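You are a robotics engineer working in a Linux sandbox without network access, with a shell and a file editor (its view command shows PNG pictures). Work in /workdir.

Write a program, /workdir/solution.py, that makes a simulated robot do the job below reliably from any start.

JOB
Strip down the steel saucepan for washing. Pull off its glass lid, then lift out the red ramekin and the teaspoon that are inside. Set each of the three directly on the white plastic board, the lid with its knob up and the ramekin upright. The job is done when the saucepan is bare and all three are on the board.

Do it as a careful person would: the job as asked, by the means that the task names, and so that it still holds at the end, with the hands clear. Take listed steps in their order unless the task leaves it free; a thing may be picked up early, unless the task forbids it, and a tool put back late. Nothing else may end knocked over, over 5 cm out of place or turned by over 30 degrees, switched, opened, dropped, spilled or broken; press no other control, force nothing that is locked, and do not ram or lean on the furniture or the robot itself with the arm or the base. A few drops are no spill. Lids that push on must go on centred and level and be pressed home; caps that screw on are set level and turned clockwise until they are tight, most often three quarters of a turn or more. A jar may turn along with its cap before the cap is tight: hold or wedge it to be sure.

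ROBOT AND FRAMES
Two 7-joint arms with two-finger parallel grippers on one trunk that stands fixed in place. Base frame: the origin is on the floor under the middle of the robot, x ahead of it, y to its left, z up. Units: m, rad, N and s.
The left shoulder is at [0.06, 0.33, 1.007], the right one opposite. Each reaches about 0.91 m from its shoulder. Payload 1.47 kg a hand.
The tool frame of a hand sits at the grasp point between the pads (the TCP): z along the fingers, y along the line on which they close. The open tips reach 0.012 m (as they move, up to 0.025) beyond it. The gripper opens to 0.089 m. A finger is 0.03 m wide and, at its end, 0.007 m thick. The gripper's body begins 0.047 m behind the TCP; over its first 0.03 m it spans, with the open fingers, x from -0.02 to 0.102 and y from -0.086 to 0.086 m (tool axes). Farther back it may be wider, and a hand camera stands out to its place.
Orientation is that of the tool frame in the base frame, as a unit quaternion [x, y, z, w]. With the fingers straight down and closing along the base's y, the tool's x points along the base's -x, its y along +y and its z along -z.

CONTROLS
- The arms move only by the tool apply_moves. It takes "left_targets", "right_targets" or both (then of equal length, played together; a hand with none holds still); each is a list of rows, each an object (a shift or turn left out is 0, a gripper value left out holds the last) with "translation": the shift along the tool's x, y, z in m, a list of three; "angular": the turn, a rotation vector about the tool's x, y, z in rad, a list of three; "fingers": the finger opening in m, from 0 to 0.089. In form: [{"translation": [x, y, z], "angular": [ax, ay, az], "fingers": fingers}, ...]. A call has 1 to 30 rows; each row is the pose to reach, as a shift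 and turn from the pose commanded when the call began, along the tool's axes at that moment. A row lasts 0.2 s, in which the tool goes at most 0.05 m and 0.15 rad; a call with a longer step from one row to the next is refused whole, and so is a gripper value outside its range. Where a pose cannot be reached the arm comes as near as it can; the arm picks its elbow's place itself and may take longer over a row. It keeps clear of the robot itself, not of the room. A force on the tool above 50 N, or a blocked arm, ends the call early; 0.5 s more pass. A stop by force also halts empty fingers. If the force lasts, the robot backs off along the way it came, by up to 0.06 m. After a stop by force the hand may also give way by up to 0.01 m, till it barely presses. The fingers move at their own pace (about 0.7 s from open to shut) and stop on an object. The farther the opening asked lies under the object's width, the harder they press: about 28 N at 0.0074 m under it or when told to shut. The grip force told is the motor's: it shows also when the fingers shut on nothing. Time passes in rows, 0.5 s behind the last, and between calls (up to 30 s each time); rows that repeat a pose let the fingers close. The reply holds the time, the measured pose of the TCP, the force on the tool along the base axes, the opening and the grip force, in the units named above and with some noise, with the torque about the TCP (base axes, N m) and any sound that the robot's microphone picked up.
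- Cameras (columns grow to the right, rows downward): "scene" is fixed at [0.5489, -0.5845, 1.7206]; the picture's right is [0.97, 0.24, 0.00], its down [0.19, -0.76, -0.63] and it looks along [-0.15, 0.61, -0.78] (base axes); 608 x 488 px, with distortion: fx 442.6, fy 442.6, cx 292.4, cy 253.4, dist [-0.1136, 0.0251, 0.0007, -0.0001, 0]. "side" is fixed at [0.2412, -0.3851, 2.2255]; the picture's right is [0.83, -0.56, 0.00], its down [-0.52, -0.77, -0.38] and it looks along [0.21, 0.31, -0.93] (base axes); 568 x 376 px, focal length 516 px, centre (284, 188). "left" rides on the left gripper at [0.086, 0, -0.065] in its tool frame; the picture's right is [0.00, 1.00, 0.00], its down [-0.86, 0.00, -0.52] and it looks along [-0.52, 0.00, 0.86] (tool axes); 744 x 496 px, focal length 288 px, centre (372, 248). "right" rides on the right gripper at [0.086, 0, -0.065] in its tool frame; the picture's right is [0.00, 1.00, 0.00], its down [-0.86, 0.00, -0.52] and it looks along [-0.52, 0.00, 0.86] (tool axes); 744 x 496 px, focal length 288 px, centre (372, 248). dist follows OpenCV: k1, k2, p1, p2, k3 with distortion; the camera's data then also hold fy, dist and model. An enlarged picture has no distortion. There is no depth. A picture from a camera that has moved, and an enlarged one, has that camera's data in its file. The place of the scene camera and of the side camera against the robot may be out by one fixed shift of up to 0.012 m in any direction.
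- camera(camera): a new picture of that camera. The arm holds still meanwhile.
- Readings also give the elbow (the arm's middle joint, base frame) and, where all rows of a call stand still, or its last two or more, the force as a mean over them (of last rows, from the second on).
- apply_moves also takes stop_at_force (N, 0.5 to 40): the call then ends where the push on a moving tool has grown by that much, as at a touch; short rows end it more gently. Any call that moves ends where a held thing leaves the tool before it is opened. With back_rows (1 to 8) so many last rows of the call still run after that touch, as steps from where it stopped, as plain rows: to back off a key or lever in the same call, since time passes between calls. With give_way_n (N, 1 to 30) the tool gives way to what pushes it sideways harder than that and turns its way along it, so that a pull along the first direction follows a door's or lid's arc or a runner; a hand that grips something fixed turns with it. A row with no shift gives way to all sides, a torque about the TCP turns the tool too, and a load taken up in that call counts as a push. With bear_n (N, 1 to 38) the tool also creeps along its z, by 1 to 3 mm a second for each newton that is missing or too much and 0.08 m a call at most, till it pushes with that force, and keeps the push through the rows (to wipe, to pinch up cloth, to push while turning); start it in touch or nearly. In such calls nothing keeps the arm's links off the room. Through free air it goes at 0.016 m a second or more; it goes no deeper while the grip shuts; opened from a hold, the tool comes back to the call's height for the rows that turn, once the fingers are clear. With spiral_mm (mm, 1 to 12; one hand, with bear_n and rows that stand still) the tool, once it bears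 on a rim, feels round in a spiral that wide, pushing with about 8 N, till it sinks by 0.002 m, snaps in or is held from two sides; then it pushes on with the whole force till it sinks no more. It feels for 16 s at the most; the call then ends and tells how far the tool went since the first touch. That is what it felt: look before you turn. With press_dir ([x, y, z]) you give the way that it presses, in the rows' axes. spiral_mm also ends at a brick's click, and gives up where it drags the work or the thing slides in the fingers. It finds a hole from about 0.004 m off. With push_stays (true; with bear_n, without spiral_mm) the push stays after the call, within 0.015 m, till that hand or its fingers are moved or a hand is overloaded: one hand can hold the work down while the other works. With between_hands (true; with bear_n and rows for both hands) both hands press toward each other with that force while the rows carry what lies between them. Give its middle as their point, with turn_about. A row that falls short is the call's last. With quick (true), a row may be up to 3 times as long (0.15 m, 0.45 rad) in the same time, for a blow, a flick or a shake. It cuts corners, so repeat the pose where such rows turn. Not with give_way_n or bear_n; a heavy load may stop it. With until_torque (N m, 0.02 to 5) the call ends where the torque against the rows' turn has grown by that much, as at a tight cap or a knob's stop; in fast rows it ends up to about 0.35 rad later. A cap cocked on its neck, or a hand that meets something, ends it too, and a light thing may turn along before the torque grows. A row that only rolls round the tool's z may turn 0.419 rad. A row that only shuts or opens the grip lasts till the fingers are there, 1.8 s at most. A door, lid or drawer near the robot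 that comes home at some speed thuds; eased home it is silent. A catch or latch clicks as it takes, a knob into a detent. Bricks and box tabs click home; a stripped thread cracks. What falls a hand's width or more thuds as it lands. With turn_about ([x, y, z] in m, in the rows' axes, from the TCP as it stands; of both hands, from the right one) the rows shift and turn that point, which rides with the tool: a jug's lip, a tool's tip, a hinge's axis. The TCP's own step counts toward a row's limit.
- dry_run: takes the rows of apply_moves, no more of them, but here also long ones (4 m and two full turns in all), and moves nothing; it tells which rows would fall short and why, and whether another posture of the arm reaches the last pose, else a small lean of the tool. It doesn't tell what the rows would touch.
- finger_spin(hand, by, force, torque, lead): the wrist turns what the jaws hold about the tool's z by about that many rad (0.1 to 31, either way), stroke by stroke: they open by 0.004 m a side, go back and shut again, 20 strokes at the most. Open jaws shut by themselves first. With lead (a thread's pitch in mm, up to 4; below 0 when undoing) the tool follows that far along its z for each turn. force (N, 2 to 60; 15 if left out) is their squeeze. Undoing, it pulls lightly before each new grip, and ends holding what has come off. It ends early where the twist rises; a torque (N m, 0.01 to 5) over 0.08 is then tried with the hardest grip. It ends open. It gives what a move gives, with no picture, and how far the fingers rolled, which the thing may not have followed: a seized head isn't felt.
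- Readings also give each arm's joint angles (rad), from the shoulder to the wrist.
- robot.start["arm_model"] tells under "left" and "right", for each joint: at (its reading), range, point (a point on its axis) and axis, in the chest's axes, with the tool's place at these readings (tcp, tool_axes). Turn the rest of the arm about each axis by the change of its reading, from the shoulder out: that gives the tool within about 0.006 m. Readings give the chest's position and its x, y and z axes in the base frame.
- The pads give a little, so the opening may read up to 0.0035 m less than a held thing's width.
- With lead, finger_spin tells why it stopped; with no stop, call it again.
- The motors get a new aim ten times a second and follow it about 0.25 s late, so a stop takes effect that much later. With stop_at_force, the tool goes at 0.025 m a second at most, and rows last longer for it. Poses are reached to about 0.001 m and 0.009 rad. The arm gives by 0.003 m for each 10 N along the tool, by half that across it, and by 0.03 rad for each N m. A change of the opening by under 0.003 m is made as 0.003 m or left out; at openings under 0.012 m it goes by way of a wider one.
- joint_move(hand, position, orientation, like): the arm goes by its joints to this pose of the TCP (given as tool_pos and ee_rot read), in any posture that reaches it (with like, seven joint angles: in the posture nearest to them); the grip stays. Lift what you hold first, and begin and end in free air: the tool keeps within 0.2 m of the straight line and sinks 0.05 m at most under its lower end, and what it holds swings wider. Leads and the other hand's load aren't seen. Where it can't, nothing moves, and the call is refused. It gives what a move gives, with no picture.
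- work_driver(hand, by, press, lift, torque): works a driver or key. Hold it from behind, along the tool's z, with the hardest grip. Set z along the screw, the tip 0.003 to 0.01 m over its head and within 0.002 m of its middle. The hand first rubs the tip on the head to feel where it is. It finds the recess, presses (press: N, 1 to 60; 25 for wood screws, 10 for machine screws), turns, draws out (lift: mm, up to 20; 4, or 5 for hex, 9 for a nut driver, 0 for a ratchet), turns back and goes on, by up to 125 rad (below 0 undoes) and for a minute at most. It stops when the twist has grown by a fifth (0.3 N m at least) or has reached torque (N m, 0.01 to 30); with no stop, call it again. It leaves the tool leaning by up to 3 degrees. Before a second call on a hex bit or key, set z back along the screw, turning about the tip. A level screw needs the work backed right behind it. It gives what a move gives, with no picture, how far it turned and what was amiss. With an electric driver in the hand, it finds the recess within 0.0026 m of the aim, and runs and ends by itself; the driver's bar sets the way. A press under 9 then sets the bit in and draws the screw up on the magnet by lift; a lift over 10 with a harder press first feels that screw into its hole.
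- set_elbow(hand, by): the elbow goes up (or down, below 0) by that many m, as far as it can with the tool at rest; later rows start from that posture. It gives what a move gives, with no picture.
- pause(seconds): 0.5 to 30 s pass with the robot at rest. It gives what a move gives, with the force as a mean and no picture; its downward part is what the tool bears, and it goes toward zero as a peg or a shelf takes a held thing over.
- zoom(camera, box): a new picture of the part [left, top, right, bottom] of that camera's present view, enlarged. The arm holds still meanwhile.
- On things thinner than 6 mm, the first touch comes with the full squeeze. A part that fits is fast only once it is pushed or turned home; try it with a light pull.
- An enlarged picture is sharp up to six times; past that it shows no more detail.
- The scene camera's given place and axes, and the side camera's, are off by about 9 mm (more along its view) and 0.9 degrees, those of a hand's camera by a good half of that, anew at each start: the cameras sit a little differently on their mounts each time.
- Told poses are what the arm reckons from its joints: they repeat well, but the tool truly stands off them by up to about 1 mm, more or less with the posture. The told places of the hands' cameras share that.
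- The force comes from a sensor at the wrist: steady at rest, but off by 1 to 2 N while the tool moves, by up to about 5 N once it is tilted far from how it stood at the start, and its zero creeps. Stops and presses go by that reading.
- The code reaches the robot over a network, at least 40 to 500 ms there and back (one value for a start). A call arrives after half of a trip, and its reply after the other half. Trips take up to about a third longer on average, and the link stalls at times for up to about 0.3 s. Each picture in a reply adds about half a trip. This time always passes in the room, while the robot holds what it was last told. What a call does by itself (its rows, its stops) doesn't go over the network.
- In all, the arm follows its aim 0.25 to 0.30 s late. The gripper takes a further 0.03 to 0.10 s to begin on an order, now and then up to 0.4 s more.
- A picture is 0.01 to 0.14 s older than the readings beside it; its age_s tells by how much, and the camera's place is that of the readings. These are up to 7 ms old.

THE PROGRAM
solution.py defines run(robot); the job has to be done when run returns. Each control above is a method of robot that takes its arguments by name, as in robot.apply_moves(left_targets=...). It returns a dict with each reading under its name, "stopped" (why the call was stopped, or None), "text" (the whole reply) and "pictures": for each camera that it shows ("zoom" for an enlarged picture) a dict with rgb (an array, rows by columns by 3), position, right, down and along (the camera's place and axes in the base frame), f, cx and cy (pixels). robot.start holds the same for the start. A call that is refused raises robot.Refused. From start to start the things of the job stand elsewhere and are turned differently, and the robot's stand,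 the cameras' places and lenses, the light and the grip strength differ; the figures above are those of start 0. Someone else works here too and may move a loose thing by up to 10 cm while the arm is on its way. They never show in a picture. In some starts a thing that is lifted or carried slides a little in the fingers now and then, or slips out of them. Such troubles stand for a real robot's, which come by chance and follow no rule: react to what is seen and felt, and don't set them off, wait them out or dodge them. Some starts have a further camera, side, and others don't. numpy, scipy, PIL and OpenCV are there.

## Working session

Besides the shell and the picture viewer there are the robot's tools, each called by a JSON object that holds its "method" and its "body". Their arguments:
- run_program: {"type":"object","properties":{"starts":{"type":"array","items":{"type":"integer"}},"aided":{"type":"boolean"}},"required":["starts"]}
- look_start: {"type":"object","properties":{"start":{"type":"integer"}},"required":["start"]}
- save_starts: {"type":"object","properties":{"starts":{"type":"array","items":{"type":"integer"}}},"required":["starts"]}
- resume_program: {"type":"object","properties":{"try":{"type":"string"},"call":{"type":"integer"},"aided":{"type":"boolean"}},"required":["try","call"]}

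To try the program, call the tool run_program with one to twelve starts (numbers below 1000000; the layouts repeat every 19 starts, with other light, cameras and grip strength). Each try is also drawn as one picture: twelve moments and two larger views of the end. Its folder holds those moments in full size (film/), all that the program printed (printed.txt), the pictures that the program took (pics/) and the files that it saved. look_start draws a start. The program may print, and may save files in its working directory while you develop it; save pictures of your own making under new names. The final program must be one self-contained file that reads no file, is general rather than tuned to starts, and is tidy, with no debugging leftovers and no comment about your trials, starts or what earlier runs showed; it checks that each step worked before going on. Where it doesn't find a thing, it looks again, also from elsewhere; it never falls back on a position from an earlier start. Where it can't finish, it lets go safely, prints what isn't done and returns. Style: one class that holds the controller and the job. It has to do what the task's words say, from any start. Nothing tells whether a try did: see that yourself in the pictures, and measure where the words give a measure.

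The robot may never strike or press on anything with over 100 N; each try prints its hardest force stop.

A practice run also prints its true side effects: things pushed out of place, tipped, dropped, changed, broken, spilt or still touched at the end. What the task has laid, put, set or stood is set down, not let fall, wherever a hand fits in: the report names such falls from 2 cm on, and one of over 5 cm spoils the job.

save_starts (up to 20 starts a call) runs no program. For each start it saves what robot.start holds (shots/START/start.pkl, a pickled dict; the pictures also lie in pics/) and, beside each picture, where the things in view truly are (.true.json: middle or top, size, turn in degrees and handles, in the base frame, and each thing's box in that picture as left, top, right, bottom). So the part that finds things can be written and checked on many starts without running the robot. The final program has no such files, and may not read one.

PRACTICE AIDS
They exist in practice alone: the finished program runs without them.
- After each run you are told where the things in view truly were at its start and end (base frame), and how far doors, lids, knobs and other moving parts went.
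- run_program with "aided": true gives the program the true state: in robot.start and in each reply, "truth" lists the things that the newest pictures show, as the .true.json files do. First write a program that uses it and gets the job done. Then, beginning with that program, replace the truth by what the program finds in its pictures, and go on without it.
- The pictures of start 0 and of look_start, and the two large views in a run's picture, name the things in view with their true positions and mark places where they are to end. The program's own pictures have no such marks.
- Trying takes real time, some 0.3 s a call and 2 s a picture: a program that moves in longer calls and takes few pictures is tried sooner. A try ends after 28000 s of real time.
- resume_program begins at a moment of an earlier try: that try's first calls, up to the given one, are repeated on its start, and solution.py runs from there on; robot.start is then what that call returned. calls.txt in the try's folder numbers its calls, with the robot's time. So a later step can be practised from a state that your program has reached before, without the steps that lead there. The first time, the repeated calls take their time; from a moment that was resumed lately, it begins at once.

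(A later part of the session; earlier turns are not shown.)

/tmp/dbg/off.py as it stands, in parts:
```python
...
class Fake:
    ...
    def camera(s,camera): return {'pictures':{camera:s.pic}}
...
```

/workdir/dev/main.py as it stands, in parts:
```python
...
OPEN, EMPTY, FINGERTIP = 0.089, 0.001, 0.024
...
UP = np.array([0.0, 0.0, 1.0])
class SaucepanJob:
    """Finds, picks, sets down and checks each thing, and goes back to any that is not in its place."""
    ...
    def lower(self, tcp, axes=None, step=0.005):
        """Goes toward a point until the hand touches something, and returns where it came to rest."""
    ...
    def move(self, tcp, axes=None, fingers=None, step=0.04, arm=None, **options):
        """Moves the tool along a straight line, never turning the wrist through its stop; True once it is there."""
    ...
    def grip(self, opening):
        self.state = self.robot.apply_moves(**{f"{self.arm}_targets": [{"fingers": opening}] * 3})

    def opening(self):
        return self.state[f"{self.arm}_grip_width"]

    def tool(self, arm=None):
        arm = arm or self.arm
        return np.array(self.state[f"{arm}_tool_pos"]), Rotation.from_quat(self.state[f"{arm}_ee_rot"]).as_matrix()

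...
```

```bash
cd /workdir && cat > dev/e7.py <<'E'


def run(robot):
    for k in range(14):
        o = robot.camera(camera="left")
        print(k*15, [(t['name'][-5:], t['centre'], t['yaw']) for t in o['truth'] if 'dish' in t['name'] or 'board' in t['name']])
        robot.pause(seconds=15)
E
cat dev/main.py dev/e7.py > solution.py; sed -n 30,52p runs/015_start47/log.txt | cut -c1-150
```

```text
  28.1 #18    apply l 2 [0.5565, 0.3008, 1.0818] F [-0.8, 0.0, -2.3] w 0.0408 q [0.1, -0.4, -0.0, 2.4, 0.0, 0.5, -0.1]  
  28.1 #18 spot lid left reach 0.135 [ 0.5404 -0.1519  0.9115  0.      0.     -0.6673] on board [ 0.0408 -0.0142] 0.4s
  32.8 #19    apply l 18 [0.5347, -0.1472, 1.0834] F [-0.8, 0.6, -1.8] w 0.0408 q [0.4, 0.2, 0.4, 1.7, -0.2, 0.6, 0.1]  
  32.8 #20 snap 6 set_down_lid cal 0.99
  32.8 #20 hold lid match 0.87 shift [-1.  0. -6.] tilt 1.2 true None 
  32.8 #20 board moved False match 0.86
  37.2 #21    apply l 14 [0.5374, -0.1487, 1.0151] F [-0.7, 0.1, -2.4] w 0.0408 q [0.5, 0.3, 0.3, 1.8, -0.3, 0.4, 0.2]  
  37.2 #22 snap 7 set_down_lid_late cal 0.99
  37.2 #22 hold lid match 0.88 shift [ 0. -0. -0.] tilt 0.3 true None 
  39.1 #23    apply l 1 [0.537, -0.1484, 1.0173] F [-0.8, 0.1, -2.1] w 0.0408 q [0.5, 0.3, 0.4, 1.8, -0.3, 0.4, 0.2]  
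  44.1 #24    apply l 28 [0.5367, -0.1491, 0.9809] F [-0.9, 0.5, -1.0] w 0.0408 q [0.5, 0.3, 0.3, 1.9, -0.3, 0.3, 0.2] row 21 (left hand): the force o
  45.4 #25    apply l 10 [0.5363, -0.1489, 0.9809] F [-1.0, 0.3, -1.0] w 0.0408 q [0.5, 0.3, 0.3, 1.9, -0.3, 0.3, 0.2] row 3 (left hand): the force on
  45.4 #25 set_down lid True [ 0.5398 -0.1519  0.911   0.0019  0.0041 -0.6689]
  46.9 #26    apply l 3 [0.5363, -0.1489, 0.9808] F [-1.0, 0.3, 0.8] w 0.0734 q [0.5, 0.3, 0.3, 1.9, -0.3, 0.3, 0.2]  
  48.5 #27    apply l 4 [0.5361, -0.1482, 1.0596] F [-1.0, 0.3, 0.8] w 0.0734 q [0.5, 0.3, 0.4, 1.7, -0.2, 0.5, 0.2]  
  50.6 #28    apply l 3 [0.4991, -0.1108, 1.128] F [-0.5, 0.5, 0.8] w 0.0734 q [0.4, 0.0, 0.4, 1.8, -0.1, 0.7, 0.1]  
  52.1 #29    joint l 0 [0.4516, -0.0864, 1.1699] F [-0.7, 0.5, 0.6] w 0.0741 q [0.8, -0.1, -0.0, 1.8, 0.0, 0.9, -0.0]  
  53.7 #30    apply l 3 [0.4516, -0.0865, 1.1702] F [-0.8, 0.3, 0.4] w 0.0887 q [0.8, -0.1, -0.0, 1.8, 0.0, 0.9, -0.0]  
  53.7 #31 snap 8 look_board cal 0.99
  53.7 #31 follow board True match 0.99 [ 0.5009 -0.1377  0.9     0.      0.     -0.0132] err 
  53.7 #31 detect board True score 0.96 [ 0.4997 -0.1372  0.9   ]
  53.7 #31 follow lid True match 0.73 [ 0.541  -0.1519  0.9119  0.      0.      0.    ] err 
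  53.7 #31 detect lid True score 0.69 [ 0.5404 -0.1519  0.9115]
```

{"method": "resume_program", "body": {"try": "015_start47", "call": 31, "aided": true}}

```text
start 47: the program ran to its end; ended at 278 s after 28 calls; force stops 0; side effects: none; picture: runs/018_start47/film.png
truly, at the start (base frame, m): saucepan lid middle [0.563, 0.3, 1.015], turned -90.0 degrees; plastic board middle [0.499, -0.137, 0.906], turned 179.0 degrees; ramekin middle [0.588, 0.3, 0.928], turned -90.0 degrees; teaspoon middle [0.533, 0.298, 0.912], turned -89.0 degrees; saucepan middle [0.563, 0.217, 0.949], turned -90.0 degrees
truly, at the end (base frame, m): saucepan lid middle [0.54, -0.152, 0.941], turned -127.0 degrees; plastic board middle [0.499, -0.137, 0.906], turned 179.0 degrees; ramekin middle [0.588, 0.3, 0.928], turned -90.0 degrees; teaspoon middle [0.533, 0.298, 0.912], turned -89.0 degrees; heap of mustard middle [0.74, -0.097, 0.927]; wire clamp bow middle [0.792, -0.017, 1.021], slid to 0.0015 (shut 0.0, open 0.009); wooden jar lid middle [0.8, -0.05, 1.021], turned to -0.0 degrees (shut 0.0, open 125.0); wire clamp loop middle [0.792, -0.018, 1.005], turned to -0.5 degrees (shut 0.0, open 235.0); little mustard dish middle [0.74, -0.097, 0.918], turned 135.0 degrees; wire clamp lever middle [0.791, -0.013, 0.982], turned to -0.0 degrees (shut 0.0, open 155.0); clip-top mustard jar middle [0.8, -0.049, 0.957], turned -76.0 degrees; frankfurter sausage middle [0.8, -0.153, 0.927]; hot dog bun middle [0.806, -0.16, 0.931]; saucepan middle [0.563, 0.217, 0.949], turned -90.0 degrees
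truly, parts that move: cutlery drawer slides from 0 (shut) to 340 (open) mm: 0 at the start, 0 to 0 on the way, 0 at the end; wire clamp bow slides from 0 (shut) to 9 (open) mm: 1.5 at the start, 1.5 to 1.5 on the way, 1.5 at the end; wooden jar lid turns from 0 (shut) to 125 (open) degrees: -0 at the start, -0 to -0 on the way, -0 at the end; wire clamp lever turns from 0 (shut) to 155 (open) degrees: -0 at the start, -0 to -0 on the way, -0 at the end; utensil drawer slides from 0 (shut) to 340 (open) mm: 0 at the start, 0 to 0 on the way, 0 at the end; wire clamp loop turns from 0 (shut) to 235 (open) degrees: -0.5 at the start, -0.5 to -0.5 on the way, -0.5 at the end
0 [('board', [0.499, -0.137, 0.906], 179.0), (' dish', [0.736, -0.099, 0.918], -92.0)]
15 [('board', [0.499, -0.137, 0.906], 179.0), (' dish', [0.737, -0.098, 0.918], 162.0)]
30 [('board', [0.499, -0.137, 0.906], 179.0), (' dish', [0.743, -0.101, 0.918], 30.0)]
45 [('board', [0.499, -0.137, 0.906], 179.0), (' dish', [0.737, -0.099, 0.918], -122.0)]
60 [('board', [0.499, -0.137, 0.906], 179.0), (' dish', [0.741, -0.098, 0.918], 75.0)]
75 [('board', [0.499, -0.137, 0.906], 179.0), (' dish', [0.738, -0.102, 0.918], -73.0)]
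90 [('board', [0.499, -0.137, 0.906], 179.0), (' dish', [0.742, -0.097, 0.918], 109.0)]
105 [('board', [0.499, -0.137, 0.906], 179.0), (' dish', [0.739, -0.102, 0.918], -67.0)]
120 [('board', [0.499, -0.137, 0.906], 179.0), (' dish', [0.742, -0.097, 0.918], 112.0)]
135 [('board', [0.499, -0.137, 0.906], 179.0), (' dish', [0.739, -0.102, 0.918], -68.0)]
150 [('board', [0.499, -0.137, 0.906], 179.0), (' dish', [0.741, -0.097, 0.918], 112.0)]
165 [('board', [0.499, -0.137, 0.906], 179.0), (' dish', [0.739, -0.102, 0.918], -68.0)]
180 [('board', [0.499, -0.137, 0.906], 179.0), (' dish', [0.741, -0.097, 0.918], 115.0)]
195 [('board', [0.499, -0.137, 0.906], 179.0), (' dish', [0.738, -0.102, 0.918], -66.0)]
```

```bash
cd /workdir && cat > dev/e7.py <<'E'


def run(robot):
    j = SaucepanJob(robot); ims = []
    for k in range(12):
        o = robot.camera(camera="left"); ims.append(o['pictures']['left']['rgb'][100:, 200:544, ::-1])
        print(j.tool()[0].round(4), j.opening(), j.state['left_force'], [(t['centre'], t['yaw'], t.get('tilt'), t['foot_top_z']) for t in o['truth'] if 'teasp' in t['name']], j.state['stopped'])
        j.move(j.tool()[0] + UP * 0.01)
    cv2.imwrite('lift.png', np.vstack([np.hstack(ims[k:k+4]) for k in (0, 4, 8)]))
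E
cat dev/main.py dev/e7.py > solution.py
```

```text
(no output)
```

{"method": "resume_program", "body": {"try": "015_start42", "call": 67, "aided": true}}

```text
start 42: the program ran to its end; ended at 146 s after 24 calls; force stops 0; side effects: none; picture: runs/019_start42/film.png
truly, at the start (base frame, m): saucepan lid middle [0.513, 0.2, 1.015], turned -90.0 degrees; plastic board middle [0.42, -0.331, 0.905], turned 87.0 degrees; ramekin middle [0.538, 0.2, 0.928], turned -90.0 degrees; teaspoon middle [0.483, 0.198, 0.912], turned -89.0 degrees; saucepan middle [0.513, 0.117, 0.949], turned -90.0 degrees; wire clamp bow middle [0.742, -0.117, 1.021], slid to 0.0015 (shut 0.0, open 0.009); wooden jar lid middle [0.75, -0.15, 1.021], turned to -0.0 degrees (shut 0.0, open 125.0)
truly, at the end (base frame, m): saucepan lid middle [0.42, -0.372, 0.94], turned -134.0 degrees; plastic board middle [0.42, -0.331, 0.905], turned 87.0 degrees; ramekin middle [0.483, -0.228, 0.934], turned -98.0 degrees; teaspoon middle [0.481, 0.199, 0.912], turned -85.0 degrees; saucepan middle [0.512, 0.117, 0.949], turned -90.0 degrees; wooden jar lid middle [0.75, -0.15, 1.021], turned to -0.0 degrees (shut 0.0, open 125.0)
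truly, parts that move: wire clamp bow slides from 0 (shut) to 9 (open) mm: 1.5 at the start, 1.5 to 1.5 on the way, 1.5 at the end; wooden jar lid turns from 0 (shut) to 125 (open) degrees: -0 at the start, -0 to -0 on the way, -0 at the end; cutlery drawer slides from 0 (shut) to 340 (open) mm: 0 at the start, 0 to 0 on the way, 0 at the end; utensil drawer slides from 0 (shut) to 340 (open) mm: 0 at the start, 0 to 0 on the way, 0 at the end; wire clamp lever turns from 0 (shut) to 155 (open) degrees: -0 at the start, -0 to -0 on the way, -0 at the end; hob power key slides from 0 (shut) to 2 (open) mm: -0 at the start, -0 to -0 on the way, -0 at the end
[0.4874 0.2094 0.9365] 0.0068 [-0.8, -0.3, -0.5] [([0.483, 0.198, 0.912], -85.0, 14, [0.901, 0.923])] None
[0.4879 0.2089 0.9455] 0.0068 [-0.8, 0.5, -0.3] [([0.481, 0.199, 0.912], -85.0, 1, [0.905, 0.919])] None
[0.4874 0.209  0.9537] 0.0 [-0.8, -0.3, -0.6] [([0.481, 0.199, 0.912], -85.0, 0, [0.905, 0.919])] stopped in row 1 (left hand): the held thing left the tool; the commanded pose is now the measured one
[0.4874 0.2091 0.9632] 0.0 [-0.6, -0.2, -0.3] [([0.481, 0.199, 0.912], -85.0, 0, [0.905, 0.919])] None
[0.4875 0.2087 0.9733] 0.0 [-0.5, 0.2, -0.5] [([0.481, 0.199, 0.912], -85.0, 0, [0.905, 0.919])] None
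[0.4873 0.2089 0.9835] 0.0 [-0.5, 0.0, -0.4] [([0.481, 0.199, 0.912], -85.0, 0, [0.905, 0.919])] None
[0.4871 0.209  0.9939] 0.0 [-0.3, -0.3, -0.4] [([0.481, 0.199, 0.912], -85.0, 0, [0.905, 0.919])] None
[0.4876 0.2086 1.004 ] 0.0 [-0.6, 0.1, -0.6] [([0.481, 0.199, 0.912], -85.0, 0, [0.905, 0.919])] None
[0.4875 0.2085 1.0141] 0.0 [-0.6, 0.0, -0.5] [([0.481, 0.199, 0.912], -85.0, 0, [0.905, 0.919])] None
[0.4873 0.2089 1.0233] 0.0 [-0.6, -0.2, -0.6] [([0.481, 0.199, 0.912], -85.0, 0, [0.905, 0.919])] None
[0.4874 0.209  1.0336] 0.0 [-0.5, -0.3, -0.2] [([0.481, 0.199, 0.912], -85.0, 0, [0.905, 0.919])] None
[0.4873 0.2089 1.0436] 0.0 [-0.5, -0.1, -0.5] [([0.481, 0.199, 0.912], -85.0, 0, [0.905, 0.919])] None
```

```bash
cd /workdir && python -c "
import cv2; im=cv2.imread('runs/019_start42/lift.png'); cv2.imwrite('/tmp/s.png',cv2.resize((255*(im[:396,:1032]/255.)**0.6).astype('uint8'),None,fx=1.3,fy=1.3))"; grep -E "spoon" runs/015_start42/log.txt | grep -vE "snap|spot" | cut -c1-150; grep -A6 "approach_spoon_late" runs/015_start42/log.txt | tail -7 | cut -c1-130
```

```text
 107.4 #57 follow spoon True match 0.77 [0.4799 0.1975 0.905  0.     0.     1.6031] err 
 107.4 #57 detect spoon True score 0.55 [0.4811 0.2    0.905 ]
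 107.4 #57 grasp spoon left [92. 17. 16.] [ 0.0059 -0.0067  0.0301] reach 0.038 clear 0.007
 107.4 #57 grasp spoon left [92. 17. 14.] [ 0.0048 -0.0056  0.0304] reach 0.037 clear 0.007
 114.8 #59 follow spoon True match 0.50 [0.483  0.2026 0.905  0.     0.     1.6283] err 
 114.8 #59 detect spoon True score 0.55 [0.4844 0.2035 0.905 ]
 123.3 #63 follow spoon True match 0.42 [0.4828 0.2044 0.905  0.     0.     1.6192] err 
 136.5 #71 EVENT pick failed spoon
 145.2 #76 follow spoon True match 0.57 [0.481  0.2023 0.905  0.     0.     1.6259] err 
 145.2 #76 detect spoon True score 0.64 [0.48   0.2012 0.905 ]
 145.2 #76 grasp spoon left [93. 15. 13.] [-0.0017 -0.0055  0.0305] reach 0.035 clear 0.008
 145.2 #76 grasp spoon left [93. 16. 13.] [ 0.0075 -0.0054  0.0305] reach 0.037 clear 0.009
 152.6 #78 follow spoon True match 0.68 [0.4837 0.2015 0.905  0.     0.     1.6201] err 
 152.6 #78 detect spoon True score 0.53 [0.484  0.2008 0.905 ]
 161.1 #82 follow spoon True match 0.34 [0.4848 0.2023 0.905  0.     0.     1.6382] err 
 179.5 #90 hold spoon match -1.00 shift [0. 0. 0.] tilt 0.2 true None 
 183.5 #92 hold spoon match -1.00 shift [0. 0. 0.] tilt 0.1 true None 
 191.0 #95 set_down spoon True [ 0.3355 -0.2298  0.911   0.0016  0.0013 -1.7981]
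 200.4 #101 follow spoon True match 0.67 [ 0.3305 -0.2275  0.9115  0.      0.      4.5375] err 
 200.4 #101 detect spoon True score 0.71 [ 0.3307 -0.2246  0.905 ]
 161.1 #82 snap 21 approach_spoon_late cal 0.99
 161.1 #82 follow spoon True match 0.34 [0.4848 0.2023 0.905  0.     0.     1.6382] err 
 162.4 #83    apply l 1 [0.4896, 0.21, 0.9606] F [-0.7, -0.2, -0.5] w 0.0216 q [-0.2, 0.2, 0.7, 1.8, -0.3, 1.5, 2.2]  
 166.0 #84    apply l 19 [0.49, 0.2101, 0.9361] F [-0.9, 0.0, 0.1] w 0.0216 q [-0.3, 0.3, 0.7, 1.8, -0.3, 1.4, 2.2] row 15 (left h
 167.4 #85    apply l 7 [0.4906, 0.21, 0.9361] F [-1.3, -0.1, 0.5] w 0.0216 q [-0.3, 0.3, 0.7, 1.8, -0.3, 1.4, 2.2] row 3 (left ha
 168.9 #86    apply l 3 [0.4907, 0.21, 0.9363] F [-0.5, -0.2, 0.1] w 0.0065 q [-0.3, 0.3, 0.7, 1.8, -0.3, 1.4, 2.2]  
 170.8 #87    apply l 6 [0.489, 0.2108, 1.0506] F [-0.2, -0.1, -1.0] w 0.0065 q [-0.2, 0.2, 0.7, 1.6, -0.3, 1.7, 2.1]  
```

View /tmp/s.png

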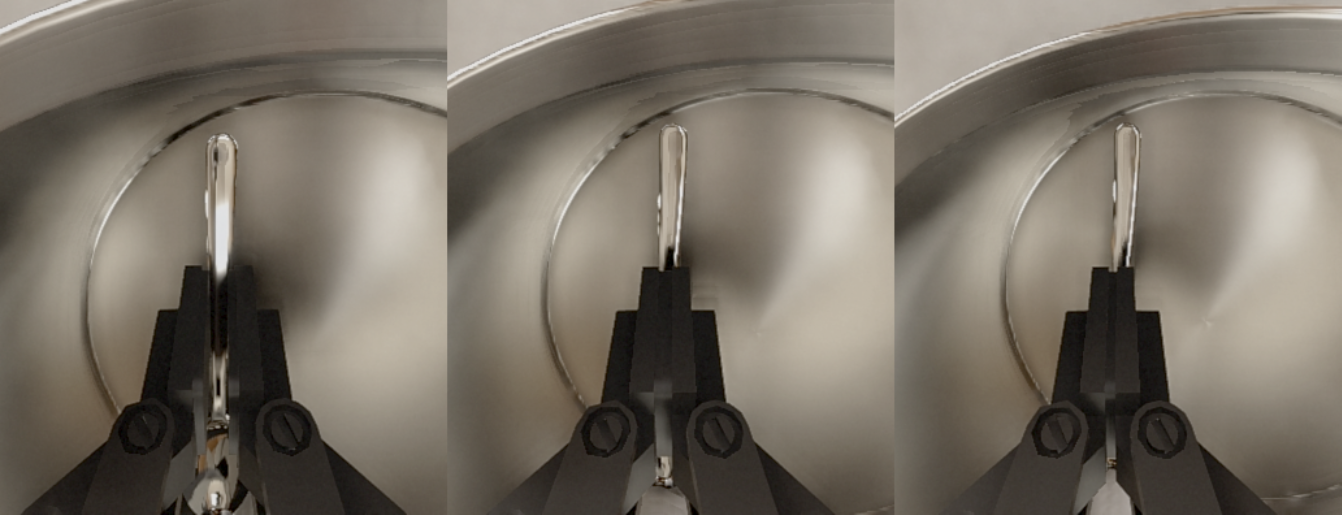

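```bash
cd /workdir && cat > dev/e7.py <<'E'


def run(robot):
    j = SaucepanJob(robot)
    def show(tag):
        o = robot.camera(camera="left")
        print(tag, j.tool()[0].round(4), j.opening(), j.state['left_grip_force'], [(t['centre'], t['yaw'], t.get('tilt')) for t in o['truth'] if 'teasp' in t['name']], j.state['stopped'])
    for dy in (-0.008, 0.008, 0):
        j.move(j.tool()[0] + UP * 0.003); j.move(j.tool()[0] + [0, dy, 0]); j.lower(j.tool()[0] - UP * 0.01, step=0.002)
        p = j.tool()[0]
        j.grip(0.0); show('grip')
        j.state = robot.pause(seconds=2); show('wait')
        j.move(p + UP * 0.02); j.state = robot.pause(seconds=3); show('lift')
        if j.opening() < EMPTY: j.grip(0.022)
        j.lower(p - UP * 0.01, step=0.002); j.grip(0.022)
E
cat dev/main.py dev/e7.py > solution.py
```

```text
(no output)
```

{"method": "resume_program", "body": {"try": "015_start42", "call": 66, "aided": true}}

```text
start 42: the program ran to its end; ended at 189 s after 40 calls; force stops 0; side effects: saucepan is still touched; picture: runs/020_start42/film.png
truly, at the start (base frame, m): saucepan lid middle [0.513, 0.2, 1.015], turned -90.0 degrees; plastic board middle [0.42, -0.331, 0.905], turned 87.0 degrees; ramekin middle [0.538, 0.2, 0.928], turned -90.0 degrees; teaspoon middle [0.483, 0.198, 0.912], turned -89.0 degrees; saucepan middle [0.513, 0.117, 0.949], turned -90.0 degrees; wire clamp bow middle [0.742, -0.117, 1.021], slid to 0.0015 (shut 0.0, open 0.009); wooden jar lid middle [0.75, -0.15, 1.021], turned to -0.0 degrees (shut 0.0, open 125.0)
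truly, at the end (base frame, m): saucepan lid middle [0.42, -0.372, 0.94], turned -134.0 degrees; plastic board middle [0.42, -0.331, 0.905], turned 87.0 degrees; ramekin middle [0.483, -0.228, 0.934], turned -98.0 degrees; teaspoon middle [0.485, 0.201, 0.912], turned -84.0 degrees; saucepan middle [0.512, 0.117, 0.949], turned -90.0 degrees; red checked tea towel middle [0.79, 0.506, 0.901], its own corners [[0.552, 0.574, 0.901], [0.555, 0.569, 0.903], [1.011, 0.59, 0.903], [1.014, 0.592, 0.901]], 54% lying open; clip-top mustard jar middle [0.75, -0.149, 0.957], turned -76.0 degrees
truly, parts that move: wire clamp bow slides from 0 (shut) to 9 (open) mm: 1.5 at the start, 1.5 to 1.5 on the way, 1.5 at the end; wooden jar lid turns from 0 (shut) to 125 (open) degrees: -0 at the start, -0 to -0 on the way, -0 at the end; cutlery drawer slides from 0 (shut) to 340 (open) mm: 0 at the start, 0 to 0 on the way, 0 at the end; utensil drawer slides from 0 (shut) to 340 (open) mm: 0 at the start, 0 to 0 on the way, 0 at the end; wire clamp lever turns from 0 (shut) to 155 (open) degrees: -0 at the start, -0 to -0 on the way, -0 at the end; hob power key slides from 0 (shut) to 2 (open) mm: -0 at the start, -0 to -0 on the way, -0 at the end
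grip [0.4878 0.2018 0.9364] 0.0065 27.0 [([0.483, 0.198, 0.912], -85.0, 15)] None
wait [0.4878 0.2017 0.9364] 0.0065 27.6 [([0.483, 0.198, 0.912], -85.0, 15)] None
lift [0.4884 0.2005 0.956 ] 0.0 22.7 [([0.483, 0.201, 0.912], -86.0, 5)] None
grip [0.4889 0.2094 0.9364] 0.0065 27.8 [([0.485, 0.201, 0.912], -85.0, 12)] None
wait [0.489  0.2094 0.9364] 0.0065 27.6 [([0.485, 0.201, 0.912], -85.0, 12)] None
lift [0.4884 0.2092 0.9562] 0.0065 27.5 [([0.484, 0.201, 0.932], -85.0, 12)] None
grip [0.4886 0.209  0.9362] 0.0065 27.9 [([0.484, 0.201, 0.912], -84.0, 13)] None
wait [0.4886 0.209  0.9363] 0.0065 27.7 [([0.484, 0.201, 0.912], -84.0, 13)] None
lift [0.4883 0.209  0.956 ] 0.0065 27.8 [([0.484, 0.201, 0.932], -84.0, 13)] None
```

```bash
cd /workdir && cat dev/main.py dev/wrap.py > solution.py && rm -rf runs/01[6-9]_* runs/020_* && df -h /workdir | tail -1
```

```text
/dev/vda        252G  3.3G   78G   4% /
```

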